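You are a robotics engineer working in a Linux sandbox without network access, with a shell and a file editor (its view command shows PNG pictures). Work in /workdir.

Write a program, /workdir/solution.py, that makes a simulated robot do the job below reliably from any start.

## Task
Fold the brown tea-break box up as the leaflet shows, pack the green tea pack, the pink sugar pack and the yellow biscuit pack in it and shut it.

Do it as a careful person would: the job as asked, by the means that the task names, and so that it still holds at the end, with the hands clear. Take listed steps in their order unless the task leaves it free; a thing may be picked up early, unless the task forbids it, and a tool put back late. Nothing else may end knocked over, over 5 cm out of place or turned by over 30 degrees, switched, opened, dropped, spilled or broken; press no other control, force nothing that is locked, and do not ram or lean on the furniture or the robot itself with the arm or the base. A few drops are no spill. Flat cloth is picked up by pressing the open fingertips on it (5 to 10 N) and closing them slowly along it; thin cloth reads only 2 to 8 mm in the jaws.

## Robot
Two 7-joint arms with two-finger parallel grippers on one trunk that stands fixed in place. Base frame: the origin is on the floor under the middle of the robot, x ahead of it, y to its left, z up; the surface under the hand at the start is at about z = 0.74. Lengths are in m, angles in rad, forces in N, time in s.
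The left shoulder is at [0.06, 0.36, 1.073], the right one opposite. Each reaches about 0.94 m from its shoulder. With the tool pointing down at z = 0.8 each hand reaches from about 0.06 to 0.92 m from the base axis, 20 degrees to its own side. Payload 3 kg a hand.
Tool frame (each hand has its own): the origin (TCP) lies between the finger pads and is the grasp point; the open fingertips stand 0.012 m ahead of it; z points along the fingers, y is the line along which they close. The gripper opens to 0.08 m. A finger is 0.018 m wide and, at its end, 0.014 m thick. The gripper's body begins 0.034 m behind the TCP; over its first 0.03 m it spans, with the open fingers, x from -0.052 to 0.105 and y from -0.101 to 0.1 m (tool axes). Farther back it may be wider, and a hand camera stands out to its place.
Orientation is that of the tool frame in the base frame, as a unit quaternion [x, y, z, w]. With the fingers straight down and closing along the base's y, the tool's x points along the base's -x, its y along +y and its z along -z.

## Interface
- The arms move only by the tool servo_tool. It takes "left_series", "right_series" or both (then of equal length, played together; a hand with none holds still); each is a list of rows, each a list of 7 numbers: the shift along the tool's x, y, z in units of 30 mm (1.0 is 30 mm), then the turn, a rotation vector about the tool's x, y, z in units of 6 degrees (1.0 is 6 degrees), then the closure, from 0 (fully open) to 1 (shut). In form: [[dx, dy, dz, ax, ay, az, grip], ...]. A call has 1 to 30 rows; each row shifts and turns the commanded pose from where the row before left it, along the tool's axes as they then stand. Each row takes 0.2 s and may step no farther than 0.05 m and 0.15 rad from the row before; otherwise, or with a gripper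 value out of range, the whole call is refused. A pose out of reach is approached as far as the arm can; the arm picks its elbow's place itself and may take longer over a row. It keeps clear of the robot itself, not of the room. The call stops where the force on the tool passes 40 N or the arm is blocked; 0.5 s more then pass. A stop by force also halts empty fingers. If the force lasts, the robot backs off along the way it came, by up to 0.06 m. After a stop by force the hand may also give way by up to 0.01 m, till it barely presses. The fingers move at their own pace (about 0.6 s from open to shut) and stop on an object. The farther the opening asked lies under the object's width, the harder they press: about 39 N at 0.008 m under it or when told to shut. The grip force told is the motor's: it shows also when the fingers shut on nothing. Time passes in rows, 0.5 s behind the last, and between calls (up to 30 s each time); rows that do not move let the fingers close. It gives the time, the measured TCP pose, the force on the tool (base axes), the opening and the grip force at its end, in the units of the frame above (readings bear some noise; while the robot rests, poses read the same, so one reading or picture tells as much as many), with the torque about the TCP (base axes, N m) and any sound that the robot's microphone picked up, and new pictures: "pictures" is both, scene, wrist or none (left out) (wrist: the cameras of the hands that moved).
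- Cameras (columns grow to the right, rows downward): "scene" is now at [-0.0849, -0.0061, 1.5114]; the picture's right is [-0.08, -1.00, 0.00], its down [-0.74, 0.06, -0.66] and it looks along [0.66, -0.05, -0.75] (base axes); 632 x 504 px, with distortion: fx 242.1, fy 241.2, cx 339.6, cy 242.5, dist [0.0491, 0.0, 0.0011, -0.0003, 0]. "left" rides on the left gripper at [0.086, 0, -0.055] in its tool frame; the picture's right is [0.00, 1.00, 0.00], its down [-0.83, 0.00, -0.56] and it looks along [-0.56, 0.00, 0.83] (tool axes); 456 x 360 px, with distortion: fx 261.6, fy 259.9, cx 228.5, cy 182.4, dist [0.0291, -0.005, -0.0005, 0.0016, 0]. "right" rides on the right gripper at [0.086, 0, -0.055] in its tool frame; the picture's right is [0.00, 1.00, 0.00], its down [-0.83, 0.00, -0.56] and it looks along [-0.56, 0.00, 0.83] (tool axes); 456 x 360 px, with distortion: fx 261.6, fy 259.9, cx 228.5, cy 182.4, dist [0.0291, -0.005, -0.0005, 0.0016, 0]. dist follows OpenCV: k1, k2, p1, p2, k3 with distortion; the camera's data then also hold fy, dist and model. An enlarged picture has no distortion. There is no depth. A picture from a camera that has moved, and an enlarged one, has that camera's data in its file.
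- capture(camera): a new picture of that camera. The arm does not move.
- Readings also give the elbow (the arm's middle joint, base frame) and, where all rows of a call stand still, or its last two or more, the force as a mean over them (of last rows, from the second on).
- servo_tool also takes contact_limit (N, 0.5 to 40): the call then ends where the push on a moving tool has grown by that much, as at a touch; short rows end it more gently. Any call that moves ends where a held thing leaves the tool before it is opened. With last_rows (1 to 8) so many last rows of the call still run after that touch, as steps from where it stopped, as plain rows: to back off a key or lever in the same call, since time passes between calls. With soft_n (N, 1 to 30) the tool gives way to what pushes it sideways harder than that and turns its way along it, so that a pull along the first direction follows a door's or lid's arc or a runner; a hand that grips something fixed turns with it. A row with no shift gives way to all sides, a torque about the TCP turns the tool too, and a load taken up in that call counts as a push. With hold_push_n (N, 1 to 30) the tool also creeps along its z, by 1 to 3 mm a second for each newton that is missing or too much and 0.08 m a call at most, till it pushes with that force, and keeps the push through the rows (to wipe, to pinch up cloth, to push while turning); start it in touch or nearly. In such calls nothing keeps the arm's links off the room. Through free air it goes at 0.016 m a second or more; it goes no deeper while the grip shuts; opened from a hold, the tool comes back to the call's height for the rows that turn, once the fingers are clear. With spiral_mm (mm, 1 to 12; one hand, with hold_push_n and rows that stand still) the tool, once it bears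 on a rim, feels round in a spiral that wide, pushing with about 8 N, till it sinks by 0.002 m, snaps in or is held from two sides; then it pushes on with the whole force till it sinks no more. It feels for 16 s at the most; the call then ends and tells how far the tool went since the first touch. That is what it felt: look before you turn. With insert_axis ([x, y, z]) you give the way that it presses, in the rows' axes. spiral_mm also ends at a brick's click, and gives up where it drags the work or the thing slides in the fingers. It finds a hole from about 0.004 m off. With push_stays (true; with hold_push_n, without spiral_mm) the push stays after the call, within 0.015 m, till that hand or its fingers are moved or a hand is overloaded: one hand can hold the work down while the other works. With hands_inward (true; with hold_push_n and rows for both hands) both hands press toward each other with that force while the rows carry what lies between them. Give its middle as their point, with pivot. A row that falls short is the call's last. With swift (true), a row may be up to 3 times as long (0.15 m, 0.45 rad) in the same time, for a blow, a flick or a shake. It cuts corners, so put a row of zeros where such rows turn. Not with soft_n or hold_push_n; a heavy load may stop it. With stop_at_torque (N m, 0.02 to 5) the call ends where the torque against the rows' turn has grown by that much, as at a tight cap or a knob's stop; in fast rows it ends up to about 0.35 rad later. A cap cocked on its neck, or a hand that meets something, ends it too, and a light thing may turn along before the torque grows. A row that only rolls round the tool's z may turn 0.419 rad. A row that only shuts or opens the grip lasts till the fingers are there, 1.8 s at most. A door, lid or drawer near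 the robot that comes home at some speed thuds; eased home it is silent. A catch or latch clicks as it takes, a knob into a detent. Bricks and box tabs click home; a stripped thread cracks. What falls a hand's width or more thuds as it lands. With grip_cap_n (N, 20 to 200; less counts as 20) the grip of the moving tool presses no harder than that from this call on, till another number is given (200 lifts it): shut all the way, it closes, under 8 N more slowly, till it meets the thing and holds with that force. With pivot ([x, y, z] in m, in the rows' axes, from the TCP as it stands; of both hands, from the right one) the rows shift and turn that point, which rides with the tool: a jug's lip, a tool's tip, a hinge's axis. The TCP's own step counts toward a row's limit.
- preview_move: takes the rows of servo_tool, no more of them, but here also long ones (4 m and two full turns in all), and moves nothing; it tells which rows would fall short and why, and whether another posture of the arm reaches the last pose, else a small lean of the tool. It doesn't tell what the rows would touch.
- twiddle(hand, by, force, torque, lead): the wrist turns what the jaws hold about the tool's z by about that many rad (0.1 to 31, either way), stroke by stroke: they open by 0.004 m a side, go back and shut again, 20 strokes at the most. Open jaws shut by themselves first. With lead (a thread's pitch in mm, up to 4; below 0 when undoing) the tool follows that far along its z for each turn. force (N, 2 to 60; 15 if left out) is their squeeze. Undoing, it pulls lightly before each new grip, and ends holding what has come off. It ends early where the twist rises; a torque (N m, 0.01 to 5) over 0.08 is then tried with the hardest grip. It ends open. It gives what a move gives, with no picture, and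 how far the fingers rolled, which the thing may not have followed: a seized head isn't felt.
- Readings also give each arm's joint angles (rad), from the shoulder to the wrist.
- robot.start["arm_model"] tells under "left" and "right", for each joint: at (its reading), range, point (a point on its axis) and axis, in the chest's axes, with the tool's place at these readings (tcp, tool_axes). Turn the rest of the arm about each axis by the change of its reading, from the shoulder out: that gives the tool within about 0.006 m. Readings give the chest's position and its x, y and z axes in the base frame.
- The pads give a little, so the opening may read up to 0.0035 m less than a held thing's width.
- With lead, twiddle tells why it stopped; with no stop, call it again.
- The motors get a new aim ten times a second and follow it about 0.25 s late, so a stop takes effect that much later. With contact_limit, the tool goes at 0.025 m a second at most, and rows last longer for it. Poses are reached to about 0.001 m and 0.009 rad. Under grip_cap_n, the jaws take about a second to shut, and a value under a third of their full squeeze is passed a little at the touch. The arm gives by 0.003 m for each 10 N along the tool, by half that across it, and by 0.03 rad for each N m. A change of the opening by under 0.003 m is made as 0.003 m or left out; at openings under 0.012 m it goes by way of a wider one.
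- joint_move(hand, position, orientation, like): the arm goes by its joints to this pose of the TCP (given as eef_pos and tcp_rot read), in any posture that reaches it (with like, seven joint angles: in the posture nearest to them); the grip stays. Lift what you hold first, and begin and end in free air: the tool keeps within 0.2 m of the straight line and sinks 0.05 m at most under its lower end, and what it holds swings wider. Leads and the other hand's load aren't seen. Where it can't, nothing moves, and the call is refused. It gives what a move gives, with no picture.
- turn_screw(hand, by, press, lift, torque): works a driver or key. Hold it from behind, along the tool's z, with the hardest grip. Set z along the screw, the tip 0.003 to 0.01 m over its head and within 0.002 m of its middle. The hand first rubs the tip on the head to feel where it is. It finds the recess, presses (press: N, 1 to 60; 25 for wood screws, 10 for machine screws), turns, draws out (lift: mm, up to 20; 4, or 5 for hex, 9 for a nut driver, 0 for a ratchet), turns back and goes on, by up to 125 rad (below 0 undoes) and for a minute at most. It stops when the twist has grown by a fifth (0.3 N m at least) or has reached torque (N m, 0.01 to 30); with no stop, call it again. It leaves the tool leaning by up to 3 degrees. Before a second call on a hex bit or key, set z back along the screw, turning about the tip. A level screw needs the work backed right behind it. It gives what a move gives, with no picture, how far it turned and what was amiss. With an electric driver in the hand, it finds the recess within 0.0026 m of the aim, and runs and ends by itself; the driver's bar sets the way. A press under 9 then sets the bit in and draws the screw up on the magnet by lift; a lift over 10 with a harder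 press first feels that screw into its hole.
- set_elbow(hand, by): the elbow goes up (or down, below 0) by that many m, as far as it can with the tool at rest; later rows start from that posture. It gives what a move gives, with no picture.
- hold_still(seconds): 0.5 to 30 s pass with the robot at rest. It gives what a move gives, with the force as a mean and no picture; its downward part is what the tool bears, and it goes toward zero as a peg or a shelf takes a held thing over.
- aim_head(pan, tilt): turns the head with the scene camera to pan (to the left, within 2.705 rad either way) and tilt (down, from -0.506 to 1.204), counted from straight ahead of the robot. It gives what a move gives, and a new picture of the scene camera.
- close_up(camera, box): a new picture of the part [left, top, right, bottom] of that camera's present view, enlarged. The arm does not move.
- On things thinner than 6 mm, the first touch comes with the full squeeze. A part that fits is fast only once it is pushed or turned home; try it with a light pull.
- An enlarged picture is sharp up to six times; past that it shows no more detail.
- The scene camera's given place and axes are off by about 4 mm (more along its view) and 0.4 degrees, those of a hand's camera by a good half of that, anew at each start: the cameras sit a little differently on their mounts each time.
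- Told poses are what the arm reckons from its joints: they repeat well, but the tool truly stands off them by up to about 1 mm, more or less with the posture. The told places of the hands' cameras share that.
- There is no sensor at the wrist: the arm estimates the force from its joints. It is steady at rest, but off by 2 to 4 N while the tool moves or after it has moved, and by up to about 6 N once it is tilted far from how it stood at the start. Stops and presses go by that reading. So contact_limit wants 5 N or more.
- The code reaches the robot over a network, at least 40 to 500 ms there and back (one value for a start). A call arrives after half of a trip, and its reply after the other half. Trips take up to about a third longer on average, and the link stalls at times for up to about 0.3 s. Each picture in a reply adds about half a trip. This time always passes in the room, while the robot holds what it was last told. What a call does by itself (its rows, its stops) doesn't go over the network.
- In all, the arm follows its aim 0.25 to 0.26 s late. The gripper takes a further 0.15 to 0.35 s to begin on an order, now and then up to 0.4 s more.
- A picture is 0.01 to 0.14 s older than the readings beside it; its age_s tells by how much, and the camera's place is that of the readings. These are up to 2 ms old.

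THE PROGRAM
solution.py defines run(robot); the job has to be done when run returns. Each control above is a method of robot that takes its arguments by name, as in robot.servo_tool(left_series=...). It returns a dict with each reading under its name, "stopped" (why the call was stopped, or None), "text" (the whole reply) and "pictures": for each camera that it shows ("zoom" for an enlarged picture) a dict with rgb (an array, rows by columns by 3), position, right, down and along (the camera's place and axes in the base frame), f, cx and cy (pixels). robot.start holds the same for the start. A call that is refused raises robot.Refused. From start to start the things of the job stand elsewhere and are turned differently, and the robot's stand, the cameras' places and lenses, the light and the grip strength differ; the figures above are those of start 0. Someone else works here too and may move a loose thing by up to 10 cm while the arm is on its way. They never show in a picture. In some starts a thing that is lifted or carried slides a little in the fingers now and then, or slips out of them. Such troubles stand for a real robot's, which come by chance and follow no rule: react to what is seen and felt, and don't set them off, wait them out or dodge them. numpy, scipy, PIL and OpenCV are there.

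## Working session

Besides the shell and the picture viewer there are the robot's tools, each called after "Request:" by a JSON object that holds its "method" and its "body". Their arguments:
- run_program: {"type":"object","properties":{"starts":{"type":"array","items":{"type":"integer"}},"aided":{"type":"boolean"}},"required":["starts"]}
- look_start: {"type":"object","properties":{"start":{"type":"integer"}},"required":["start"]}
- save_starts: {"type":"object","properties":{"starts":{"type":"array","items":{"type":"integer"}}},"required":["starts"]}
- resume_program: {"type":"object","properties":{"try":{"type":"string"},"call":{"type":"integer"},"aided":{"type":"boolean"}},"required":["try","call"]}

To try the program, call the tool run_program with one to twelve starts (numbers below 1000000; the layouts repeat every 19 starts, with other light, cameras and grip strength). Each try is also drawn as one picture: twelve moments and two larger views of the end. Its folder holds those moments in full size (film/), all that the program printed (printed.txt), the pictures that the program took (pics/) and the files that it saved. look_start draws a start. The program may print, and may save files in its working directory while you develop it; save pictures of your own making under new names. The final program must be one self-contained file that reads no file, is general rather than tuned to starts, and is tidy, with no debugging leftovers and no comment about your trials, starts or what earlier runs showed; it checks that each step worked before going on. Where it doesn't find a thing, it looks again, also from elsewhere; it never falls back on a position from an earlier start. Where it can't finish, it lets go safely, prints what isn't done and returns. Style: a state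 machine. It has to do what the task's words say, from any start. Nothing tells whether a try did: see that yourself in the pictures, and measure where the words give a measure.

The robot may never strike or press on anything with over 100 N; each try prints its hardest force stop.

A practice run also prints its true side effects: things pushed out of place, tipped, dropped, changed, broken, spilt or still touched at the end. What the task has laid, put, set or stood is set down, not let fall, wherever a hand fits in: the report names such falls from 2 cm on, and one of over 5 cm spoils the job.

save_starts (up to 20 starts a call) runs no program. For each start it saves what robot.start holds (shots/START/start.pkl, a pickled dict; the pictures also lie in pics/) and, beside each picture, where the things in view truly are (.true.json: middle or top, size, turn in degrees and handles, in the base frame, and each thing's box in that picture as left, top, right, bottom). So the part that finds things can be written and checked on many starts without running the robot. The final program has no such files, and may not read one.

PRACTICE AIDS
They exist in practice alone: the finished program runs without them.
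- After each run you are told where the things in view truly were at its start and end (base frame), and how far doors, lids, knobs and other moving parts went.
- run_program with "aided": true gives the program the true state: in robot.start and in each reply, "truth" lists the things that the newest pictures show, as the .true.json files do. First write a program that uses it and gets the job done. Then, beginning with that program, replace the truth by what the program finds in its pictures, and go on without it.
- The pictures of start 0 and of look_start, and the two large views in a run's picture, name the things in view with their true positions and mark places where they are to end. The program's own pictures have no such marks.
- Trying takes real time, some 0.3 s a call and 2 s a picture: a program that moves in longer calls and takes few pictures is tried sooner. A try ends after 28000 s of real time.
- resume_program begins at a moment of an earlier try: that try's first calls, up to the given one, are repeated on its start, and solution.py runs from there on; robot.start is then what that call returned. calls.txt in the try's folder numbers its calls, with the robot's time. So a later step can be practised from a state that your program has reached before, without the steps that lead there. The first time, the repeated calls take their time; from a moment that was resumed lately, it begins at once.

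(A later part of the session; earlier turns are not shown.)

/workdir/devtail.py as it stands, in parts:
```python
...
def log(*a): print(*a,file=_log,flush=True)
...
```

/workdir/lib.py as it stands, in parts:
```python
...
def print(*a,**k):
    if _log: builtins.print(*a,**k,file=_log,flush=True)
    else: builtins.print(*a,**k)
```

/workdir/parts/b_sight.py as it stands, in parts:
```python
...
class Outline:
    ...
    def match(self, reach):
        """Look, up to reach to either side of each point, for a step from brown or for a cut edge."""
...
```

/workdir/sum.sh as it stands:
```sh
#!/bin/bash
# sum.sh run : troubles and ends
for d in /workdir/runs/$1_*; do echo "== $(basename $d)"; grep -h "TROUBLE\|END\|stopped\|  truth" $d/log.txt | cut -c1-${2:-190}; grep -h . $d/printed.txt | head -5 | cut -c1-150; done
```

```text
truly, at the end (base frame, m): brown tea-break box middle [0.524, 0.0, 0.741], turned -90.0 degrees; thumb nut middle [0.675, 0.52, 0.747], turned -90.0 degrees; brown tea-break box right wall top middle [0.523, -0.1, 0.805], turned to 81.4 degrees (shut 90.0, open 0.0); brown tea-break box left wall top middle [0.525, 0.1, 0.805], turned to 87.6 degrees (shut 90.0, open 0.0); brown tea-break box left front ear middle [0.492, 0.1, 0.772], turned to 89.5 degrees (shut 90.0, open 0.0); brown tea-break box right front ear middle [0.49, -0.1, 0.772], turned to 89.5 degrees (shut 90.0, open 0.0); brown tea-break box right outer wall middle [0.523, -0.104, 0.773], turned to 89.6 degrees (shut 90.0, open 0.0); brown tea-break box left outer wall middle [0.525, 0.103, 0.773], turned to 89.6 degrees (shut 90.0, open 0.0); brown tea-break box right inner wall middle [0.523, -0.097, 0.775], turned to 97.9 degrees (shut 90.0, open 0.0); brown tea-break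 box left inner wall middle [0.525, 0.096, 0.774], turned to 91.8 degrees (shut 90.0, open 0.0); brown tea-break box right lid wing middle [0.524, -0.093, 0.779], turned to 89.1 degrees (shut 90.0, open 0.0); brown tea-break box left lid wing middle [0.526, 0.092, 0.779], turned to 89.1 degrees (shut 90.0, open 0.0); thumb nut middle [0.675, 0.6, 0.747], turned -90.0 degrees; brown tea-break box lid middle [0.525, 0.0, 0.802], turned to 91.5 degrees (shut 90.0, open 0.0)
truly, parts that move: brown tea-break box left front ear turns from 90 (shut) to 0 (open) degrees: -0 at the start, -0 to 153.3 on the way, 89.5 at the end; brown tea-break box left outer wall turns from 90 (shut) to 0 (open) degrees: -0 at the start, -1.7 to 90.3 on the way, 89.6 at the end; brown tea-break box left wall top turns from 90 (shut) to 0 (open) degrees: 0 at the start, -0.6 to 98.9 on the way, 87.6 at the end; brown tea-break box left inner wall turns from 90 (shut) to 0 (open) degrees: 0 at the start, 0 to 109.8 on the way, 91.8 at the end; brown tea-break box front wall turns from 90 (shut) to 0 (open) degrees: 0 at the start, 0 to 118.8 on the way, 89.3 at the end; brown tea-break box left back ear turns from 90 (shut) to 0 (open) degrees: 0 at the start, -72.7 to 146.9 on the way, 89.5 at the end; brown tea-break box back wall turns from 90 (shut) to 0 (open) degrees: -0 at the start, -0 to 160.5 on the way, 90.8 at the end; brown tea-break box left lid wing turns from 90 (shut) to 0 (open) degrees: 0 at the start, 0 to 139.6 on the way, 89.1 at the end

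start 27: the program ran to its end; ended at 873 s after 428 calls; force stops 0; side effects: none; picture: runs/090_start27/film.png
truly, at the start (base frame, m): brown tea-break box middle [0.397, -0.17, 0.741], turned -88.0 degrees; green tea pack middle [0.555, 0.179, 0.749], turned -20.0 degrees; brown tea-break box inside top [0.401, -0.17, 0.743], turned -88.0 degrees; pink sugar pack middle [0.61, -0.404, 0.748], turned -106.0 degrees; yellow biscuit pack middle [0.432, -0.49, 0.749], turned -113.0 degrees; brown tea-break box right inner wall middle [0.404, -0.374, 0.741], turned to 0.0 degrees (shut 90.0, open 0.0); brown tea-break box right wall top middle [0.403, -0.34, 0.741], turned to 0.0 degrees (shut 90.0, open 0.0); brown tea-break box left lid wing middle [0.572, -0.048, 0.741], turned to 0.0 degrees (shut 90.0, open 0.0); brown tea-break box right outer wall middle [0.402, -0.305, 0.741], turned to -0.0 degrees (shut 90.0, open 0.0); brown tea-break box right back ear middle [0.491, -0.292, 0.741], turned to 0.0 degrees (shut 90.0, open 0.0); brown tea-break box left back ear middle [0.481, -0.04, 0.741], turned to 0.0 degrees (shut 90.0, open 0.0); brown tea-break box right lid wing middle [0.581, -0.278, 0.741], turned to 0.0 degrees (shut 90.0, open 0.0); brown tea-break box right front ear middle [0.312, -0.299, 0.741], turned to -0.0 degrees (shut 90.0, open 0.0); brown tea-break box lid middle [0.576, -0.163, 0.741], turned to -0.0 degrees (shut 90.0, open 0.0); brown tea-break box tuck flap middle [0.661, -0.16, 0.741], turned to -0.0 degrees (shut 90.0, open 0.0); box leaflet middle [0.866, -0.108, 0.873], turned -86.0 degrees
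truly, at the end (base frame, m): brown tea-break box middle [0.524, 0.001, 0.741], turned -90.0 degrees; thumb nut middle [0.525, 0.42, 0.747], turned -90.0 degrees; cup sign middle [0.616, 0.415, 0.795], turned -90.0 degrees; thumb nut middle [0.525, 0.5, 0.747], turned -90.0 degrees; strainer middle [0.615, 0.515, 0.752], turned -90.0 degrees; drain funnel middle [0.715, 0.415, 0.778], turned -90.0 degrees; drain bottle middle [0.715, 0.515, 0.8], turned -90.0 degrees; brown tea-break box left wall top middle [0.524, 0.101, 0.805], turned to 80.8 degrees (shut 90.0, open 0.0); brown tea-break box right wall top middle [0.523, -0.099, 0.805], turned to 81.5 degrees (shut 90.0, open 0.0); brown tea-break box left front ear middle [0.491, 0.101, 0.772], turned to 89.5 degrees (shut 90.0, open 0.0); brown tea-break box left outer wall middle [0.524, 0.105, 0.773], turned to 89.6 degrees (shut 90.0, open 0.0); brown tea-break box right front ear middle [0.49, -0.099, 0.772], turned to 89.5 degrees (shut 90.0, open 0.0); brown tea-break box right outer wall middle [0.523, -0.102, 0.773], turned to 89.6 degrees (shut 90.0, open 0.0); brown tea-break box left inner wall middle [0.524, 0.097, 0.775], turned to 98.5 degrees (shut 90.0, open 0.0); brown tea-break box left lid wing middle [0.525, 0.093, 0.779], turned to 89.1 degrees (shut 90.0, open 0.0); brown tea-break box right inner wall middle [0.523, -0.095, 0.775], turned to 97.8 degrees (shut 90.0, open 0.0)
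truly, parts that move: brown tea-break box right inner wall turns from 90 (shut) to 0 (open) degrees: 0 at the start, 0 to 100.2 on the way, 97.8 at the end; brown tea-break box right wall top turns from 90 (shut) to 0 (open) degrees: 0 at the start, 0 to 98.2 on the way, 81.5 at the end; brown tea-break box left lid wing turns from 90 (shut) to 0 (open) degrees: 0 at the start, 0 to 140.7 on the way, 89.1 at the end; brown tea-break box right outer wall turns from 90 (shut) to 0 (open) degrees: -0 at the start, -1.5 to 90 on the way, 89.6 at the end; brown tea-break box right back ear turns from 90 (shut) to 0 (open) degrees: 0 at the start, -68.9 to 141.6 on the way, 89.5 at the end; brown tea-break box left back ear turns from 90 (shut) to 0 (open) degrees: 0 at the start, -68.9 to 139.4 on the way, 89.5 at the end; brown tea-break box right lid wing turns from 90 (shut) to 0 (open) degrees: 0 at the start, 0 to 139.9 on the way, 89.1 at the end; brown tea-break box right front ear turns from 90 (shut) to 0 (open) degrees: -0 at the start, -0 to 154.5 on the way, 89.5 at the end
```

```bash
cd /workdir; ./sum.sh 090
```

```text
== 090_start19
   [208] stopped stopped in row 7 (left hand): the held thing left the tool; the commanded pose is now the measured one
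[422] t=733 END DONE real 1423 (elbow -0.35, Fmax 19)
== 090_start20
  [118] TROUBLE Trouble the box is not seen clearly @ step:1720 back_wall:1526 look:1094
    truth F=55 B=91 lBe=-42 rw=5 (452,17,-90,0)
   [404] stopped stopped in row 4 (right hand): the held thing left the tool; the commanded pose is now the measured one
[420] t=754 END DONE real 1416 (elbow -0.35, Fmax 17)
== 090_start22
  [293] TROUBLE Slipped the yellow pack is not in the fingers @ step:1720 pack:1601 pick:1324 slip:1335
    truth F=90 B=89 lO=90 lT=80 lI=99 lBe=90 lFe=90 rO=90 rT=80 rI=99 rBe=90 rFe=90 (530,1,-90,0)
[436] t=831 END DONE real 1504 (elbow -0.35, Fmax 22)
== 090_start25
  [106] TROUBLE Trouble the box is not seen clearly @ step:1720 back_wall:1526 look:1094
    truth F=70 B=92 rBe=-42 (448,-2,-91,0)
  [290] TROUBLE Moved the fingers came down on the green pack @ step:1720 pack:1601 pick:1321
    truth F=90 B=89 lO=90 lT=80 lI=99 lBe=90 lFe=90 rO=90 rT=80 rI=99 rBe=90 rFe=90 (530,0,-90,0)
[414] t=756 END DONE real 1354 (elbow -0.35, Fmax 20)
== 090_start26
[421] t=864 END DONE real 1486 (elbow -0.35, Fmax 20)
== 090_start27
  [256] TROUBLE Moved the pink pack was moved @ step:1720 pack:1601 pick:1317
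    truth F=90 B=89 lO=90 lT=80 lI=99 lBe=90 lFe=90 rO=90 rT=80 rI=99 rBe=90 rFe=90 rw=3 (530,0,-90,0)
   [413] stopped stopped in row 4 (right hand): the held thing left the tool; the commanded pose is now the measured one
[428] t=873 END DONE real 1454 (elbow -0.35, Fmax 21)
== 090_start28
[412] t=752 END DONE real 1345 (elbow -0.35, Fmax 19)
== 090_start30
  [56] TROUBLE Trouble the front wall is not between the fingers @ step:1720 front_wall:1454
    truth (510,-74,-72,0)
   [61] stopped stopped in row 3 (right hand): the arm was blocked (forearm on something outside); the commanded pose is now t
   [62] stopped stopped (right hand): the arm was blocked; the commanded pose is now the measured one
   let_go failed stopped (right hand): the arm was blocked; the commanded pose is now the measured one ['let_go:1368', 'park:1136']
   [63] stopped stopped in row 6 (right hand): the arm was blocked (forearm on something outside); the commanded pose is now t
   let_go failed stopped in row 6 (right hand): the arm was blocked (forearm on something outside); the commanded pos ['let_go:1367']
   [64] stopped stopped in row 6 (right hand): the arm was blocked (forearm on something outside); the commanded pose is now t
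   let_go failed stopped in row 6 (right hand): the arm was blocked (forearm on something outside); the commanded pos ['let_go:1367']
  [321] TROUBLE Moved the yellow pack was moved @ step:1720 pack:1601 pick:1317
    truth F=90 B=89 lO=90 lT=80 lI=99 lBe=90 lFe=90 rO=90 rT=80 rI=99 rBe=90 rFe=90 (531,1,-90,0)
[463] t=902 END DONE real 1627 (elbow -0.35, Fmax 19)
== 090_start31
   [388] stopped stopped in row 3 (right hand): the held thing left the tool; the commanded pose is now the measured one
[403] t=815 END DONE real 1453 (elbow -0.35, Fmax 22)
== 090_start33
  [21] TROUBLE Slipped the pink pack is not in the fingers @ step:1720 clear_table:1425 pick:1324 slip:1335
    truth (418,55,-85,0)
   [55] stopped stopped in row 2 (right hand): the force on the tool passed its limit at 40 N (the readings are from after the
  [55] TROUBLE Stopped stopped in row 2 (right hand): the force on the tool passed its limit at 40 N (the readings are from after the stop); the commanded pose is now the me @ step:1720 fron
    truth (418,55,-85,0)
  [91] TROUBLE Trouble the front wall is not between the fingers @ step:1720 front_wall:1454
    truth (419,54,-85,0)
[94] t=118 END FRONT_WALL real 181 (elbow -0.26, Fmax 24)
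== 090_start34
[425] t=761 END DONE real 1382 (elbow -0.35, Fmax 20)
== 090_start37
[403] t=716 END DONE real 1349 (elbow -0.35, Fmax 24)
```

```bash
cd /workdir
cat runs/090_start33/log.txt | cut -c1-200; grep "front_wall" runs/090_start33/moves.txt | sed 's/Lfront_wall//' | cut -c1-120
```

```text
[0] t=0 SURVEY (elbow 0.00, Fmax 0)
  far 736.0 z 740.0 [ 1.2  6.9 -1.3 -0.   0.1  0.2] [ 0.3  1.3 -0.6 -0.   0.   0. ] [ 0.3 -1.   3.   0.  -0.   0. ] p(385,-295)(2,2) y(416,-467)(1,1) g(672,282)(4,3)
[15] t=23 CLEAR_TABLE (elbow -0.35, Fmax 4)
  [21] TROUBLE Slipped the pink pack is not in the fingers @ step:1720 clear_table:1425 pick:1324 slip:1335
    truth (418,55,-85,0)
[28] t=42 CLEAR_TABLE (elbow -0.35, Fmax 5)
   slip pink (-7.9,8.3,-1.6)
[42] t=61 FRONT_WALL (elbow -0.37, Fmax 3)
  [43] look 1536/1560 d0.4,0.2,0.1 (418,55,-85) err(0.1,0.1,-0.1)
  [48] look 780/896 d0.2,0.4,0.1 (418,56,-85) err(-0.1,0.6,-0.3)
   [55] stopped stopped in row 2 (right hand): the force on the tool passed its limit at 40 N (the readings are from after the
  [55] TROUBLE Stopped stopped in row 2 (right hand): the force on the tool passed its limit at 40 N (the readings are from after the stop); the commanded pose is now the me @ step:1720 front_wall:144
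    truth (418,55,-85,0)
[65] t=85 FRONT_WALL (elbow -0.35, Fmax 22)
  [66] look 1524/1548 d0.5,0.2,0.1 (418,55,-85) err(-1.2,0.1,-0.1)
  [71] look 780/896 d0.2,0.4,0.1 (418,55,-85) err(-1.1,0.4,-0.3)
  [91] TROUBLE Trouble the front wall is not between the fingers @ step:1720 front_wall:1454
    truth (419,54,-85,0)
[94] t=118 END FRONT_WALL real 181 (elbow -0.26, Fmax 24)
   [45] :1444 l(-19.5,89.7,75.0) F(1,1,-0) g80.0 j1.9,-0.1,1.1,0.6 e0.33 r(44.4,-87.7,72.1) F(2,0,1) g80.0 j2.5,-0.4,0.3
   [49] :1447>pin:1141 l(-19.2,90.2,21.7) F(2,-0,-0) g80.0 j1.9,-0.1,1.1,0.6 e0.33
   [50] :1447>pin:1142 l(-19.4,90.3,11.8) F(2,2,-1) g80.0 j1.9,-0.1,1.1,0.6 e0.33
   [51] :1447>pin:1144 l(-19.9,89.6,7.7) F(-3,-3,18) g80.0 j1.9,-0.1,1.0,0.6 e0.33
   [52] :1447>pin:1149 l(-19.9,89.7,7.7) F(-5,-1,21) g80.0 j1.9,-0.1,1.0,0.6 e0.33
   [53] :1448>catch_edge:1170 r(41.8,-88.7,15.9) F(-0,-1,1) g80.0 j2.5,-0.6,0.2,-0.3 e-0.23
   [54] :1448>catch_edge:1171 r(42.1,-89.1,6.0) F(-1,0,2) g80.0 j2.5,-0.7,0.2,-0.3 e-0.23
   [55] :1448>catch_edge:1172 r(42.3,-88.5,2.5) F(-0,0,2) g80.0 j2.5,-0.7,0.2,-0.3 e-0.22
   [68] :1444 l(-20.4,88.9,74.3) F(3,1,-1) g80.0 j1.9,-0.0,1.1,0.6 e0.33 r(44.9,-88.0,71.9) F(1,-0,0) g80.0 j2.5,-0.4,0.
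   [72] :1447>pin:1141 l(-20.0,89.5,20.0) F(1,2,-2) g80.0 j1.9,-0.1,1.1,0.6 e0.32
   [73] :1447>pin:1142 l(-20.2,89.0,11.4) F(2,4,-2) g80.0 j1.9,-0.1,1.1,0.6 e0.32
   [74] :1447>pin:1144 l(-20.1,89.1,7.7) F(-2,1,18) g80.0 j1.9,-0.1,1.0,0.6 e0.32
   [75] :1447>pin:1149 l(-20.1,89.0,7.7) F(-2,1,23) g80.0 j1.9,-0.1,1.0,0.6 e0.32
   [76] :1448>catch_edge:1170 r(41.2,-88.2,15.9) F(0,1,1) g80.0 j2.5,-0.7,0.2,-0.3 e-0.23
   [77] :1448>catch_edge:1171 r(42.1,-88.3,6.0) F(1,-0,0) g80.0 j2.5,-0.7,0.2,-0.3 e-0.23
   [78] :1448>catch_edge:1172 r(42.0,-88.5,2.2) F(1,1,3) g79.8 j2.5,-0.7,0.2,-0.3 e-0.22
   [79] :1448>catch_edge:1175 r(41.5,-82.0,2.3) F(-0,-7,4) g80.0 j2.5,-0.7,0.2,-0.3 e-0.23
   [80] :1448>catch_edge:1175 r(41.5,-81.9,1.8) F(0,-8,13) g80.0 j2.4,-0.7,0.2,-0.3 e-0.23
   [81] :1448>catch_edge:1175 r(41.8,-81.4,7.2) F(-1,-3,-1) g80.0 j2.5,-0.7,0.2,-0.3 e-0.23
   [82] :1448>catch_edge:1175 r(41.4,-80.3,25.0) F(-0,-4,-2) g80.0 j2.5,-0.6,0.3,-0.3 e-0.24
   [83] :1448>catch_edge:1175 r(43.2,-77.5,23.9) F(-1,-0,0) g80.0 j2.4,-0.6,0.6,-0.2 e-0.22
   [84] :1448>catch_edge:1175 r(43.0,-74.8,22.6) F(0,1,1) g80.0 j2.2,-0.6,0.9,-0.2 e-0.20
   [85] :1448>catch_edge:1175 r(44.5,-73.6,21.2) F(0,-0,-1) g80.0 j2.2,-0.6,0.9,-0.2 e-0.19
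   [86] :1448>catch_edge:1175 r(48.4,-73.5,21.9) F(0,-0,-1) g80.0 j2.2,-0.6,0.9,-0.2 e-0.20
   [87] :1448>catch_edge:1175 r(46.9,-71.6,17.6) F(-0,0,-0) g80.0 j2.5,-0.6,0.3,-0.2 e-0.23
   [88] :1448>catch_edge:1175 r(44.6,-65.7,37.9) F(-0,-0,-0) g80.0 j2.5,-0.8,0.2,-0.1 e-0.23
   [89] :1449 r(44.4,-48.1,93.2) F(2,1,0) g80.0 j2.5,-1.1,0.3,0.2 e-0.25
   [90] :1450 r(44.6,-26.6,98.7) F(0,-1,-1) g80.0 j2.5,-1.1,0.3,0.2 e-0.25
   [91] :1451 r(44.3,-61.2,81.9) F(1,1,0) g0.0 j2.5,-1.2,0.3,0.3 e-0.24
```

```bash
cd /workdir && grep "front_wall\|let_go" runs/090_start30/moves.txt | sed 's/Lfront_wall//' | cut -c1-150 | head -48; sed -n 1,22p runs/090_start30/log.txt | cut -c1-200
```

```text
   [32] :1444 l(-20.7,88.9,74.7) F(-1,0,1) g79.6 j1.4,-0.0,1.3,0.9 e0.28 r(44.2,-89.3,71.1) F(-0,-2,1) g79.9 j2.6,-0.3,0.3,-1.2 e-0.31
   [37] :1447>pin:1141 l(-19.9,88.9,20.0) F(-1,0,0) g79.6 j1.3,-0.0,1.2,0.8 e0.27
   [38] :1447>pin:1142 l(-20.2,89.3,11.1) F(-1,-0,1) g79.6 j1.3,-0.0,1.2,0.8 e0.27
   [39] :1447>pin:1144 l(-19.8,89.0,7.6) F(-4,-1,16) g79.9 j1.3,-0.0,1.2,0.8 e0.27
   [40] :1447>pin:1149 l(-19.8,89.0,7.5) F(-5,-1,22) g79.9 j1.3,-0.0,1.2,0.8 e0.27
   [41] :1448>catch_edge:1170 r(41.9,-90.5,14.3) F(0,-1,1) g79.9 j2.6,-0.4,0.2,-1.1 e-0.29
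   [42] :1448>catch_edge:1171 r(42.3,-90.7,5.1) F(0,-1,-0) g79.9 j2.6,-0.4,0.1,-1.1 e-0.29
   [43] :1448>catch_edge:1172 r(42.1,-90.6,2.2) F(-1,-0,5) g79.9 j2.6,-0.5,0.1,-1.1 e-0.29
   [44] :1448>catch_edge:1175 r(41.8,-83.7,2.1) F(-1,-3,6) g79.9 j2.5,-0.4,0.1,-1.1 e-0.29
   [45] :1448>catch_edge:1175 r(41.8,-83.7,2.0) F(1,-10,15) g79.9 j2.5,-0.4,0.1,-1.1 e-0.29
   [46] :1448>catch_edge:1175 r(41.6,-82.3,7.1) F(-1,-1,0) g79.9 j2.5,-0.4,0.1,-1.1 e-0.29
   [47] :1448>catch_edge:1175 r(41.6,-79.7,23.2) F(0,-0,-0) g79.9 j2.6,-0.4,0.2,-1.1 e-0.30
   [48] :1448>catch_edge:1175 r(43.2,-77.1,21.6) F(1,-2,0) g79.9 j2.5,-0.7,0.3,-0.8 e-0.26
   [49] :1448>catch_edge:1175 r(43.7,-75.7,20.0) F(-1,-2,-0) g79.9 j2.4,-0.8,0.6,-0.6 e-0.23
   [50] :1448>catch_edge:1175 r(44.5,-73.7,19.6) F(-0,-1,1) g79.9 j2.4,-0.8,0.6,-0.6 e-0.23
   [51] :1448>catch_edge:1175 r(48.4,-72.7,20.2) F(-0,-1,-1) g79.9 j2.4,-0.7,0.6,-0.5 e-0.23
   [52] :1448>catch_edge:1175 r(46.7,-71.0,15.7) F(0,-0,-0) g79.9 j2.5,-0.4,0.2,-1.0 e-0.29
   [53] :1448>catch_edge:1175 r(44.8,-65.7,35.7) F(-1,-1,0) g79.9 j2.6,-0.5,0.1,-1.0 e-0.29
   [54] :1449 r(44.3,-47.9,90.1) F(1,-1,0) g79.9 j2.6,-0.7,-0.2,-0.7 e-0.26
   [55] :1450 r(43.8,-26.3,95.2) F(0,-2,0) g79.9 j2.6,-0.7,-0.1,-0.8 e-0.27
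   [56] :1451 r(43.9,-60.9,78.8) F(-1,-0,-1) g0.0 j2.7,-0.7,-0.2,-0.7 e-0.24
   [60] Llet_go:1367 r(44.1,-94.9,162.2) F(0,-1,-1) g29.9 j2.7,-1.2,0.2,-0.4 e-0.41
   [61] Llet_go:1368>park:1134 r(67.4,-101.4,160.7) F(-2,-1,-0) g29.9 j2.8,-1.1,0.3,-0.6 e-0.44
   [63] Llet_go:1367 r(69.7,-103.0,165.9) F(-1,-0,-0) g29.9 j2.8,-1.0,0.3,-0.6 e-0.43
   [64] Llet_go:1367 r(68.9,-104.6,171.1) F(1,-2,-1) g29.9 j2.8,-1.0,0.4,-0.6 e-0.43
   [67] :1444 l(-18.0,91.4,86.4) F(0,0,0) g79.6 j1.3,0.0,1.3,0.9 e0.28 r(44.4,-87.8,71.7) F(-1,-1,0) g79.9 j2.6,0.5,0.3,-1.7 e-0.23
   [69] :1444 l(-19.1,89.9,75.0) F(0,-0,1) g79.6 j1.4,0.0,1.3,0.9 e0.28
   [73] :1447>pin:1141 l(-19.3,89.4,21.4) F(-2,1,-0) g79.6 j1.3,-0.0,1.2,0.8 e0.27
   [74] :1447>pin:1142 l(-19.4,89.3,11.6) F(-2,1,1) g79.6 j1.3,-0.0,1.2,0.8 e0.27
   [75] :1447>pin:1144 l(-18.8,88.0,7.6) F(-6,-3,16) g79.6 j1.3,-0.0,1.2,0.8 e0.26
   [76] :1447>pin:1149 l(-18.8,88.0,7.5) F(-9,-2,23) g79.6 j1.3,-0.0,1.2,0.8 e0.26
   [77] :1448>catch_edge:1170 r(41.4,-89.1,16.2) F(0,-1,0) g79.9 j2.5,0.8,0.2,-2.0 e-0.20
   [78] :1448>catch_edge:1171 r(41.1,-88.8,5.9) F(-1,0,-0) g79.9 j2.5,0.8,0.2,-2.0 e-0.19
   [79] :1448>catch_edge:1172 r(42.3,-88.5,2.5) F(2,-1,2) g79.9 j2.5,0.8,0.2,-2.0 e-0.19
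   [80] :1448>catch_edge:1175 r(41.4,-82.0,2.3) F(-1,-4,3) g79.9 j2.5,0.8,0.2,-2.0 e-0.19
   [81] :1448>catch_edge:1175 r(41.4,-81.5,2.1) F(-1,-10,13) g79.9 j2.5,0.8,0.2,-2.0 e-0.19
   [82] :1448>catch_edge:1175 r(42.0,-80.8,7.1) F(1,-4,-1) g79.9 j2.5,0.8,0.2,-2.0 e-0.19
   [83] :1448>catch_edge:1175 r(42.2,-79.4,23.7) F(1,-7,-0) g79.9 j2.5,0.7,0.3,-2.0 e-0.20
   [84] :1448>catch_edge:1175 r(43.3,-78.4,22.5) F(4,-6,0) g79.9 j2.5,0.5,0.3,-1.6 e-0.15
   [85] :1448>catch_edge:1175 r(43.7,-78.0,21.0) F(2,-7,-0) g79.9 j2.5,0.4,0.4,-1.4 e-0.10
   [86] :1448>catch_edge:1175 r(45.3,-77.6,21.0) F(0,-7,0) g79.9 j2.4,0.4,0.4,-1.4 e-0.10
   [87] :1448>catch_edge:1175 r(49.2,-77.6,21.0) F(-1,-8,0) g79.9 j2.4,0.4,0.5,-1.3 e-0.10
   [88] :1448>catch_edge:1175 r(47.0,-77.5,15.7) F(2,-9,1) g79.9 j2.5,0.7,0.2,-1.9 e-0.19
   [89] :1448>catch_edge:1175 r(44.7,-73.9,37.5) F(2,-9,0) g79.9 j2.6,0.8,0.1,-2.0 e-0.21
   [90] :1449 r(44.7,-56.5,95.7) F(1,-7,1) g79.9 j2.6,0.9,-0.1,-2.1 e-0.25
   [91] :1450 r(44.2,-31.5,101.7) F(1,-2,-1) g79.9 j2.6,0.8,-0.1,-2.0 e-0.24
   [92] :1451 r(42.8,-64.6,87.0) F(-3,3,0) g5.8 j2.7,0.8,-0.2,-2.0 e-0.26
   [94] :1457>unpin:1153 l(-19.4,85.4,9.2) F(-1,-0,1) g79.6 j1.3,-0.0,1.2,0.8 e0.27
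[0] t=0 SURVEY (elbow 0.00, Fmax 0)
  far 812.0 z 740.0 [ 0.9  5.3 -3.2 -0.  -0.2 -0. ] [ 0.8  1.6  0.9 -0.1 -0.   0.1] [ 2.3 -0.4 -1.7  0.1  0.1 -0.1] p(599,-396)(3,-1) y(426,-357)(2,-1) g(561,270)(3,2)
[15] t=25 CLEAR_TABLE (elbow -0.37, Fmax 3)
   slip green (-10.1,10.3,-1.6)
[29] t=50 FRONT_WALL (elbow -0.34, Fmax 2)
  [30] look 1524/1544 d0.4,0.2,0.1 (509,-74,-72) err(-1.0,-0.5,-0.2)
  [36] look 852/892 d0.2,0.2,0.1 (509,-74,-72) err(-0.7,-0.2,-0.3)
  [56] TROUBLE Trouble the front wall is not between the fingers @ step:1720 front_wall:1454
    truth (510,-74,-72,0)
   [61] stopped stopped in row 3 (right hand): the arm was blocked (forearm on something outside); the commanded pose is now t
   [62] stopped stopped (right hand): the arm was blocked; the commanded pose is now the measured one
   let_go failed stopped (right hand): the arm was blocked; the commanded pose is now the measured one ['let_go:1368', 'park:1136']
   [63] stopped stopped in row 6 (right hand): the arm was blocked (forearm on something outside); the commanded pose is now t
   let_go failed stopped in row 6 (right hand): the arm was blocked (forearm on something outside); the commanded pos ['let_go:1367']
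   [64] stopped stopped in row 6 (right hand): the arm was blocked (forearm on something outside); the commanded pose is now t
   let_go failed stopped in row 6 (right hand): the arm was blocked (forearm on something outside); the commanded pos ['let_go:1367']
[64] t=104 FRONT_WALL (elbow -0.44, Fmax 24)
  [65] look 880/924 d1.0,0.3,0.1 (510,-75,-72) err(-1.1,-0.6,-0.2)
  [72] look 852/892 d0.2,0.2,0.1 (511,-74,-72) err(-0.5,-0.3,-0.2)
  [107] look 2124/2148 d0.5,0.3,0.1 (510,-78,-72) err(-1.8,-1.0,-0.4) b=11/11 F=71/70
[107] t=184 PLACE_BLANK (elbow -0.35, Fmax 25)
  [108] look 2124/2152 d0.5,0.3,0.1 (510,-78,-72) err(-1.7,-0.9,-0.4) b=11/11 F=71/70
```

```bash
cd /workdir && for s in 33 22 25 27 30; do d=runs/090_start$s; n=$(grep -m1 "TROUBLE \(Moved\|Slipped\)" $d/log.txt | sed 's/.*\[\([0-9]*\)\].*/\1/'); echo "== $s call $n"; awk -v n=$n '{split($1,a,/[][]/); if (a[2]>=n-5 && a[2]<=n+16 && $2 ~ /pick/) print}' $d/moves.txt | cut -c1-110; done; grep -h "slip " runs/090*/log.txt | awk '{print $3}' | tr '\n' ' '
```

```text
== 33 call 21
   [17] Lclear_table:1425>pick:1314 r(352.5,-70.4,65.0) F(-1,2,-0) g80.0 j3.0,-0.0,0.2,-0.6 e-0.34
   [19] Lclear_table:1425>pick:1319 r(350.8,-70.0,32.1) F(1,1,1) g80.0 j2.9,-0.1,0.0,-0.5 e-0.34
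   [20] Lclear_table:1425>pick:1320 r(351.2,-69.7,6.5) F(-0,-0,1) g80.0 j2.9,-0.2,-0.0,-0.5 e-0.34
   [21] Lclear_table:1425>pick:1322 r(351.3,-69.8,6.5) F(-0,-0,1) g40.0 j2.9,-0.2,-0.0,-0.5 e-0.34
   [30] Lclear_table:1425>pick:1314 r(312.6,-27.7,65.2) F(2,0,0) g80.0 j2.8,-0.1,0.2,-0.5 e-0.34
   [32] Lclear_table:1425>pick:1319 r(312.6,-28.4,32.5) F(1,2,2) g80.0 j2.8,-0.2,0.1,-0.4 e-0.34
   [33] Lclear_table:1425>pick:1320 r(312.8,-28.1,5.8) F(-1,-1,2) g80.0 j2.8,-0.3,0.1,-0.3 e-0.33
   [34] Lclear_table:1425>pick:1322 r(312.8,-28.1,5.9) F(-1,-1,2) g44.2 j2.8,-0.3,0.1,-0.3 e-0.33
   [36] Lclear_table:1425>pick:1325>carry:1340 r(312.8,-28.4,37.6) F(1,1,-1) g44.2 j2.8,-0.2,0.1,-0.4 e-0.34
== 22 call 293
   [289] Lpack:1601>pick:1314 r(453.2,-159.9,65.0) F(1,-0,0) g80.1 j3.0,0.0,0.2,-0.8 e-0.38
   [291] Lpack:1601>pick:1319 r(452.0,-160.4,31.7) F(0,-1,-1) g80.1 j2.9,0.1,0.0,-0.8 e-0.39
   [292] Lpack:1601>pick:1320 r(452.3,-159.8,9.0) F(1,-2,-0) g80.1 j2.9,0.1,-0.0,-0.9 e-0.40
   [293] Lpack:1601>pick:1322 r(452.3,-159.9,9.0) F(1,-1,-0) g45.0 j2.9,0.1,-0.0,-0.9 e-0.40
   [303] Lpack:1601>pick:1314 r(377.6,-112.4,65.0) F(1,0,-0) g80.1 j2.8,-0.0,0.2,-0.6 e-0.37
   [305] Lpack:1601>pick:1319 r(376.7,-112.7,31.9) F(1,-1,-0) g80.1 j2.8,-0.0,0.1,-0.6 e-0.37
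   [306] Lpack:1601>pick:1320 r(376.6,-111.9,8.6) F(0,-1,0) g80.1 j2.8,-0.1,0.0,-0.6 e-0.37
   [307] Lpack:1601>pick:1322 r(376.6,-111.9,8.8) F(0,-0,0) g49.2 j2.8,-0.1,0.0,-0.6 e-0.37
   [309] Lpack:1601>pick:1325>carry:1340 r(376.9,-112.6,37.6) F(1,1,-2) g49.2 j2.8,-0.0,0.1,-0.6 e-0.37
== 25 call 290
   [287] Lpack:1601>pick:1314 l(-254.4,180.6,64.7) F(1,-1,-0) g79.8 j1.8,-0.4,0.7,-1.1 e0.38
   [289] Lpack:1601>pick:1319 l(-255.2,180.4,32.3) F(2,1,-0) g79.8 j1.7,-0.4,0.7,-1.1 e0.38
   [290] Lpack:1601>pick:1320 l(-256.0,180.8,17.9) F(1,2,1) g79.8 j1.7,-0.4,0.6,-1.1 e0.37
   [299] Lpack:1601>pick:1314 l(-318.3,199.9,64.9) F(2,0,-0) g79.8 j1.7,-0.3,0.8,-1.2 e0.40
   [301] Lpack:1601>pick:1319 l(-320.2,199.9,31.9) F(2,0,-0) g79.8 j1.7,-0.4,0.7,-1.2 e0.40
   [302] Lpack:1601>pick:1320 l(-320.0,199.9,8.9) F(2,1,1) g79.8 j1.7,-0.4,0.7,-1.2 e0.40
   [303] Lpack:1601>pick:1322 l(-320.0,200.0,9.0) F(2,1,1) g54.9 j1.7,-0.4,0.7,-1.2 e0.40
   [305] Lpack:1601>pick:1325>carry:1340 l(-320.1,199.6,37.8) F(2,-1,-0) g54.9 j1.7,-0.4,0.7,-1.2 e0.40
== 27 call 256
   [255] Lpack:1601>pick:1314 r(411.0,76.4,64.5) F(-0,1,-0) g79.8 j2.2,-0.0,0.5,-1.4 e-0.38
   [265] Lpack:1601>pick:1314 r(483.7,120.6,65.4) F(-0,0,0) g79.8 j2.0,-0.0,0.6,-1.4 e-0.41
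   [267] Lpack:1601>pick:1319 r(483.5,118.9,31.7) F(-1,0,1) g79.8 j2.0,-0.0,0.5,-1.4 e-0.42
   [268] Lpack:1601>pick:1320 r(483.6,118.9,5.8) F(-1,0,3) g79.8 j2.0,-0.0,0.5,-1.4 e-0.42
   [269] Lpack:1601>pick:1322 r(483.6,118.9,6.1) F(-0,1,3) g44.5 j2.0,-0.0,0.5,-1.4 e-0.42
   [271] Lpack:1601>pick:1325>carry:1340 r(483.5,119.0,37.5) F(-0,1,-0) g44.5 j2.0,-0.0,0.5,-1.4 e-0.42
== 30 call 321
   [320] Lpack:1601>pick:1314 r(364.7,-105.5,65.1) F(0,-2,1) g79.9 j2.8,0.0,0.2,-1.6 e-0.36
   [330] Lpack:1601>pick:1314 r(286.8,-51.8,64.6) F(-0,-2,1) g79.9 j2.6,-0.0,0.3,-1.4 e-0.34
   [332] Lpack:1601>pick:1319 r(286.2,-50.8,32.3) F(-0,-2,1) g79.9 j2.6,-0.0,0.2,-1.4 e-0.33
   [333] Lpack:1601>pick:1320 r(286.2,-50.7,8.4) F(1,-1,0) g79.9 j2.6,-0.0,0.2,-1.4 e-0.33
   [334] Lpack:1601>pick:1322 r(286.5,-50.6,8.9) F(1,-2,-0) g49.0 j2.6,-0.0,0.2,-1.4 e-0.33
   [336] Lpack:1601>pick:1325>carry:1340 r(286.4,-51.0,37.6) F(2,-2,-0) g49.0 j2.6,-0.0,0.2,-1.4 e-0.33
(-8.3,9.8,-1.8) (-6.3,9.9,1.0) (0.3,-0.7,-0.7) (-8.9,12.4,-1.6) (-0.1,1.8,2.2) (-11.2,13.1,-2.5) (1.0,0.5,0.8) (-7.4,9.8,0.2) (-9.4,8.9,-1.8) (-8.0,11.4,1.6) (1.0,-0.5,-0.3) (-8.7,12.2,-1.9) (0.8,-0.5,-0.2) (-9.3,11.9,-1.2) (0.7,0.3,0.0) (-11.0,11.1,-1.8) (-8.1,12.4,3.3) (0.7,-1.1,-1.0) (-8.8,11.8,-2.1) (1.1,-0.7,0.5) (-10.7,13.4,-2.4) (0.7,-0.3,1.0) (-7.5,10.3,1.6) (1.7,-0.7,-0.8) (-8.7,9.1,-4.6) (1.2,1.3,2.1) (-12.6,12.6,-2.2) (-0.3,-0.2,0.1) (-8.4,11.3,0.8) (-7.7,8.9,-1.4) (-8.4,11.2,1.0) (1.5,-0.7,-0.9) (-9.6,12.8,-1.5) (-0.0,0.0,0.2) (-9.4,13.0,-1.5) (0.8,-0.1,0.9) (-11.4,10.1,-1.5) (-7.9,8.9,-0.5) (0.1,-0.2,0.1) (-8.0,10.7,-3.0) (0.0,0.7,1.0) (-10.8,13.4,-1.5) (1.7,0.4,0.8) (-8.1,8.8,-2.2) (-10.6,8.4,-0.4) (0.3,0.7,1.2) (-8.8,13.0,-1.2) (0.5,0.8,1.6) (-8.6,11.6,-2.3) (0.3,0.6,0.9) (-10.1,10.3,-1.6) (-10.0,9.3,1.0) (1.3,-0.2,0.2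) (-9.1,11.5,-2.9) (-0.4,0.7,1.5) (-10.7,12.8,-1.6) (0.8,-0.5,-0.0) (-9.3,9.2,-1.1) (0.5,-0.6,0.2) (-10.4,13.3,-1.2) (0.7,-2.2,-2.2) (-12.0,12.2,-1.8) (0.5,0.2,0.4) (-7.9,8.3,-1.6) (-8.0,10.8,0.6) (-10.2,10.7,-1.4) (-9.2,11.2,1.3) (0.8,1.6,1.9) (-10.0,12.7,-2.0) (1.2,1.1,1.5) (-8.8,13.0,-1.6) (1.0,0.3,1.1) (-8.7,9.4,0.8) (0.5,1.8,2.4) (-10.5,12.6,-1.9) (-0.9,1.1,1.8) (-13.1,12.7,-2.4) (0.7,0.0,0.5) 
```

```bash
cd /workdir && for d in runs/090_start*; do echo $(basename $d | cut -c5-) $(grep "catch_edge" $d/moves.txt | head -13 | awk '{split($4,f,/[(,)]/); printf "%s/%s ", f[3], f[4]}') $(grep "catch_edge" $d/moves.txt | sed -n '2p;4p;6p' | awk '{split($3,f,/[(,)]/); printf "y%s ", f[3]}'); done; for d in runs/090_start*; do echo $(basename $d | cut -c5-) $(grep "lock_wall" $d/moves.txt | awk '{split($3,p,/[(,)]/); split($4,f,/[(,)]/); printf "%.0f:%s:%s ", p[4], f[4], substr($5,2)}') | cut -c1-330; done
```

```text
start19 -1/-1 -1/-0 -2/1 -4/1 -8/7 -7/-1 -8/-1 -8/-0 -9/-1 -11/-1 -7/-2 -8/1 -11/1 y-88.4 y-82.1 y-80.5
start20 -2/0 -2/0 -2/0 -5/1 -8/8 -5/-2 -10/1 -7/-0 -11/1 -11/1 -8/0 -7/-0 -9/-1 y-88.1 y-81.0 y-80.3
start22 0/1 0/2 -0/3 -7/2 -8/10 -3/-1 -5/-1 -6/-1 -9/2 -8/1 -6/-2 -9/1 -10/-3 y-88.1 y-82.6 y-81.1
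start25 2/1 0/0 1/1 2/0 -4/9 -4/0 -5/-1 -7/-1 -7/0 -9/0 -5/2 -3/0 -7/-1 y-88.3 y-80.6 y-80.2
start26 -0/-1 0/-1 -1/1 -6/3 -7/8 -5/-0 -8/-1 -10/-1 -8/-1 -9/-2 -6/-1 -7/-2 -9/-0 y-87.9 y-82.5 y-81.4
start27 -1/-0 -1/1 -1/2 -1/1 -5/8 -4/-1 -6/-0 -8/0 -8/1 -8/2 -7/1 -6/1 -7/-1 y-88.9 y-81.0 y-80.6
start28 -0/0 0/0 0/4 -6/5 -10/11 -5/-2 -6/-1 -8/-1 -7/0 -6/-1 -8/-1 -5/0 -13/0 y-87.9 y-82.3 y-81.7
start30 -1/1 -1/-0 -0/5 -3/6 -10/15 -1/0 -0/-0 -2/0 -2/-0 -1/1 -1/-1 -0/-0 -1/0 y-90.7 y-83.7 y-82.3
start31 1/-0 1/-0 0/5 -8/4 -10/12 -1/-2 -6/-2 -9/1 -6/1 -8/1 -7/-0 -5/1 -11/-1 y-88.1 y-82.4 y-82.1
start33 -1/1 0/2 0/2 1/1 -0/0 1/3 -7/4 -8/13 -3/-1 -4/-2 -0/0 1/1 -0/-1 y-89.1 y-88.2 y-88.5
start34 1/1 2/1 4/4 -6/4 -7/11 -1/-1 -4/-3 -7/-2 -6/-2 -5/-2 -5/-1 -4/0 -4/-3 y-86.5 y-81.8 y-81.6
start37 -1/1 -1/1 -1/4 -6/3 -7/10 -6/0 -8/-0 -8/1 -8/2 -7/0 -7/1 -8/1 -10/1 y-88.5 y-81.1 y-80.3
start19 26:2:50.2 28:2:13.7 26:6:9.1 25:-3:8.7 25:-3:9.1 23:4:9.1 23:12:9.1 23:16:9.1 22:19:9.1 22:20:9.1 21:23:9.1 22:-2:9.1 114:-0:79.8 24:2:49.8 27:-1:8.7 27:0:9.1 27:14:9.1 27:18:9.1 26:20:9.1 26:4:9.1 115:-1:79.8
start20 24:0:50.2 27:-1:9.0 27:-0:9.2 27:11:9.2 26:14:9.5 26:2:9.5 115:0:80.1 26:2:49.7 29:2:9.0 29:-0:9.2 29:13:9.2 28:17:9.5 28:6:9.5 116:-1:79.6
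start22 24:4:50.1 27:1:17.1 27:2:12.3 26:13:11.7 26:21:11.7 25:22:11.7 24:21:11.7 23:21:11.7 22:23:11.7 22:-0:9.3 26:-2:9.0 24:1:9.3 24:10:9.3 24:12:9.3 22:16:9.6 22:0:9.3 114:1:79.8 25:2:49.8 28:2:10.8 28:3:9.3 27:12:9.6 27:7:9.3 114:-0:79.8
start25 25:4:50.0 28:0:9.1 28:-0:9.5 26:11:9.5 25:14:9.5 25:2:9.5 115:-0:79.8 25:3:49.7 28:1:15.0 28:1:9.5 26:9:9.5 26:3:9.5 116:1:80.1
start26 25:-1:50.2 29:1:9.1 29:1:9.4 28:12:9.4 28:6:9.4 115:0:79.9 24:2:49.7 28:5:9.1 28:4:9.4 27:14:9.4 27:9:9.4 115:0:79.9
start27 24:3:50.5 28:4:9.1 28:0:9.1 26:11:9.5 26:7:9.5 114:1:80.2 24:4:49.8 26:1:9.1 26:0:9.5 26:7:9.5 115:0:79.8
start28 24:2:50.2 26:-1:9.0 26:-1:9.3 26:11:9.6 26:6:9.6 114:-2:79.7 24:2:49.9 27:-2:9.0 27:-1:9.3 26:9:9.3 26:6:9.3 114:-1:79.7
start30 26:3:49.6 29:-1:8.8 29:-1:9.2 29:13:9.2 28:18:9.5 27:23:9.5 28:3:9.5 115:-0:79.9 24:0:49.6 26:-2:8.8 26:-1:9.2 26:12:9.2 26:17:9.2 25:22:9.5 25:6:9.2 114:0:79.9
start31 24:2:50.2 27:0:8.8 27:0:9.0 27:11:9.0 27:19:9.0 26:24:9.2 25:26:9.2 25:4:9.2 115:-0:79.6 26:2:50.6 28:-5:8.8 28:-5:9.0 28:9:9.0 28:16:9.0 28:20:9.0 27:23:9.2 27:25:9.2 27:-2:9.2 116:-2:80.0
start33
start34 25:3:50.4 29:1:8.8 29:2:9.2 29:15:9.2 27:20:9.6 27:6:9.6 115:-0:80.0 26:2:49.6 28:-1:9.2 28:-0:9.2 28:10:9.2 28:18:9.2 27:23:9.6 27:4:9.2 115:0:80.0
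start37 26:3:50.3 28:1:9.0 28:1:9.2 28:13:9.2 27:18:9.5 27:5:9.5 116:2:80.0 26:1:49.6 28:-2:9.0 28:-3:9.2 28:11:9.2 28:17:9.2 28:20:9.2 27:22:9.3 27:4:9.3 116:0:79.6
```

```bash
cd /workdir && grep -B2 -A3 "not seen clearly" runs/090_start20/log.txt runs/090_start25/log.txt | cut -c18-170; python3 - <<'EOF'
import pickle,glob,re,numpy as np,collections
R=collections.defaultdict(list)
for f in sorted(glob.glob('/workdir/runs/090*/log.txt')):
    st=None
    for l in open(f):
        m=re.match(r'\[\d+\] t=\d+ (\w+)',l)
        if m: st=m[1]
        m=re.search(r'look (\d+)/(\d+) d([\d.]+),([\d.]+),([\d.]+) \S+ err\(([-\d.]+),([-\d.]+),([-\d.]+)\)',l)
        if m:
            v=[float(x) for x in m.groups()]; R[st].append((v[0]/v[1],max(v[2],v[3],2*v[4]),abs(v[5]),abs(v[6]),abs(v[7])))
for k,v in R.items():
    v=np.array(v); print(k,len(v),'support min %.2f p10 %.2f'%(v[:,0].min(),np.percentile(v[:,0],10)),'doubt max %.1f'%v[:,1].max(),'err max',v[:,2:].max(0))
EOF
```

```text
log.txt-  [117] look 1136/2216 d0.4,0.2,0.1 (450,17,-90) err(-2.4,0.2,0.3) F=64/55 B=91/91 lT=-3/-0 lBe=-43/-42 rBe=-43 rw=3/5
log.txt-  [118] look 1232/2288 d0.5,0.3,0.1 (449,17,-89) err(-2.9,0.2,0.5) F=63/55 B=89/91 L=4 lO=3 lT=-4/-0 lBe=-44/-42 rT=-3/0 rBe=-43 rw=5/5
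log.txt:  [118] TROUBLE Trouble the box is not seen clearly @ step:1720 back_wall:1526 look:1094
log.txt-    truth F=55 B=91 lBe=-42 rw=5 (452,17,-90,0)
log.txt-[121] t=215 BACK_WALL (elbow -0.35, Fmax 27)
log.txt-  [122] look 1540/1608 d0.4,0.2,0.1 (452,17,-90) err(-0.4,0.1,0.4) F=55/55 B=93/91 lI=3/0 lBe=-43/-42 rBe=-43 rw=4/5

log.txt-  [105] look 1200/2192 d0.4,0.3,0.1 (447,-2,-91) err(-0.5,0.5,0.1) F=65 B=93/92 lBe=-43 rBe=-43/-42
log.txt-  [106] look 1132/2272 d0.4,0.3,0.1 (447,-1,-91) err(-1.2,0.6,0.0) F=63 B=91/92 L=3 lBe=-43 rT=-3/-0 rBe=-43/-42
log.txt:  [106] TROUBLE Trouble the box is not seen clearly @ step:1720 back_wall:1526 look:1094
log.txt-    truth F=70 B=92 rBe=-42 (448,-2,-91,0)
log.txt-[109] t=201 BACK_WALL (elbow -0.35, Fmax 31)
log.txt-  [110] look 1540/1600 d0.4,0.2,0.1 (449,-2,-91) err(0.9,0.4,0.1) F=55 B=93/92 lBe=-43 rBe=-43/-42
FRONT_WALL 39 support min 0.83 p10 0.89 doubt max 1.0 err max [2.  1.2 0.7]
PLACE_BLANK 31 support min 0.86 p10 0.98 doubt max 0.5 err max [2.5 1.3 0.7]
BACK_WALL 37 support min 0.50 p10 0.70 doubt max 0.5 err max [2.9 1.7 0.5]
EARS 88 support min 0.83 p10 0.88 doubt max 0.6 err max [2.5 1.3 0.8]
SIDE_WALLS 44 support min 0.87 p10 0.90 doubt max 0.5 err max [2.  1.6 0.6]
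PACK 81 support min 0.87 p10 0.89 doubt max 0.9 err max [1.5 1.4 0.7]
WINGS 88 support min 0.83 p10 0.86 doubt max 1.0 err max [1.8 1.5 0.9]
SHUT 33 support min 0.85 p10 0.88 doubt max 1.1 err max [1.9 1.6 0.5]
```

```bash
cd /workdir && grep -h -A1 "BACK_WALL" runs/090_start19/log.txt runs/090_start22/log.txt | head -0; for s in 19 22 26 28; do awk '/BACK_WALL/{f=1} /EARS/{f=0} f' runs/090_start$s/log.txt | tail -1 | cut -c1-150; done; ls *.py; ls runs/090_start25/pics | grep zoom.png | head -20 | tr '\n' ' '; sed -n '103,111p' runs/090_start25/calls.txt
```

```text
  [122] look 1816/2244 d0.4,0.2,0.1 (526,-0,-91) err(-1.8,-1.3,-0.0) F=75/55 B=91 lT=-3/-0 lI=3/0 lBe=-42 rBe=-42 rw=4/5
  [119] look 1984/2276 d0.4,0.2,0.1 (459,-1,-91) err(-2.1,0.0,-0.2) F=59 B=93 lO=3 lBe=-43 rO=3 rT=-3/-0 rBe=-43
  [131] look 2260/2328 d0.3,0.2,0.1 (383,-2,-91) err(-0.5,0.7,-0.4) F=62 B=92 lBe=-39 rBe=-39
  [121] look 2144/2276 d0.4,0.2,0.1 (478,-1,-91) err(0.2,0.3,-0.1) F=58/56 B=99 lBe=-43 rBe=-43
build.py
cfg.py
dev.py
devtail.py
earsim.py
ed.py
ikfit.py
kin.py
lay.py
lib.py
mm.py
model.py
mont.py
over.py
reach.py
solution.py
steps.py
t.py
t2.py
t3.py
tops.py
viz.py
005_zoom.png 006_zoom.png 018_zoom.png 019_zoom.png 023_zoom.png 070_zoom.png 072_zoom.png 076_zoom.png 090_zoom.png 091_zoom.png 094_zoom.png 130_zoom.png 131_zoom.png 132_zoom.png 136_zoom.png 137_zoom.png 139_zoom.png 149_zoom.png 170_zoom.png 178_zoom.png 103 198.8 s joint_move
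104 200.8 s joint_move
105 200.9 s close_up
106 202.0 s close_up
107 203.3 s close_up
108 203.6 s capture
109 203.8 s capture
110 204.1 s close_up
111 205.7 s close_up
```

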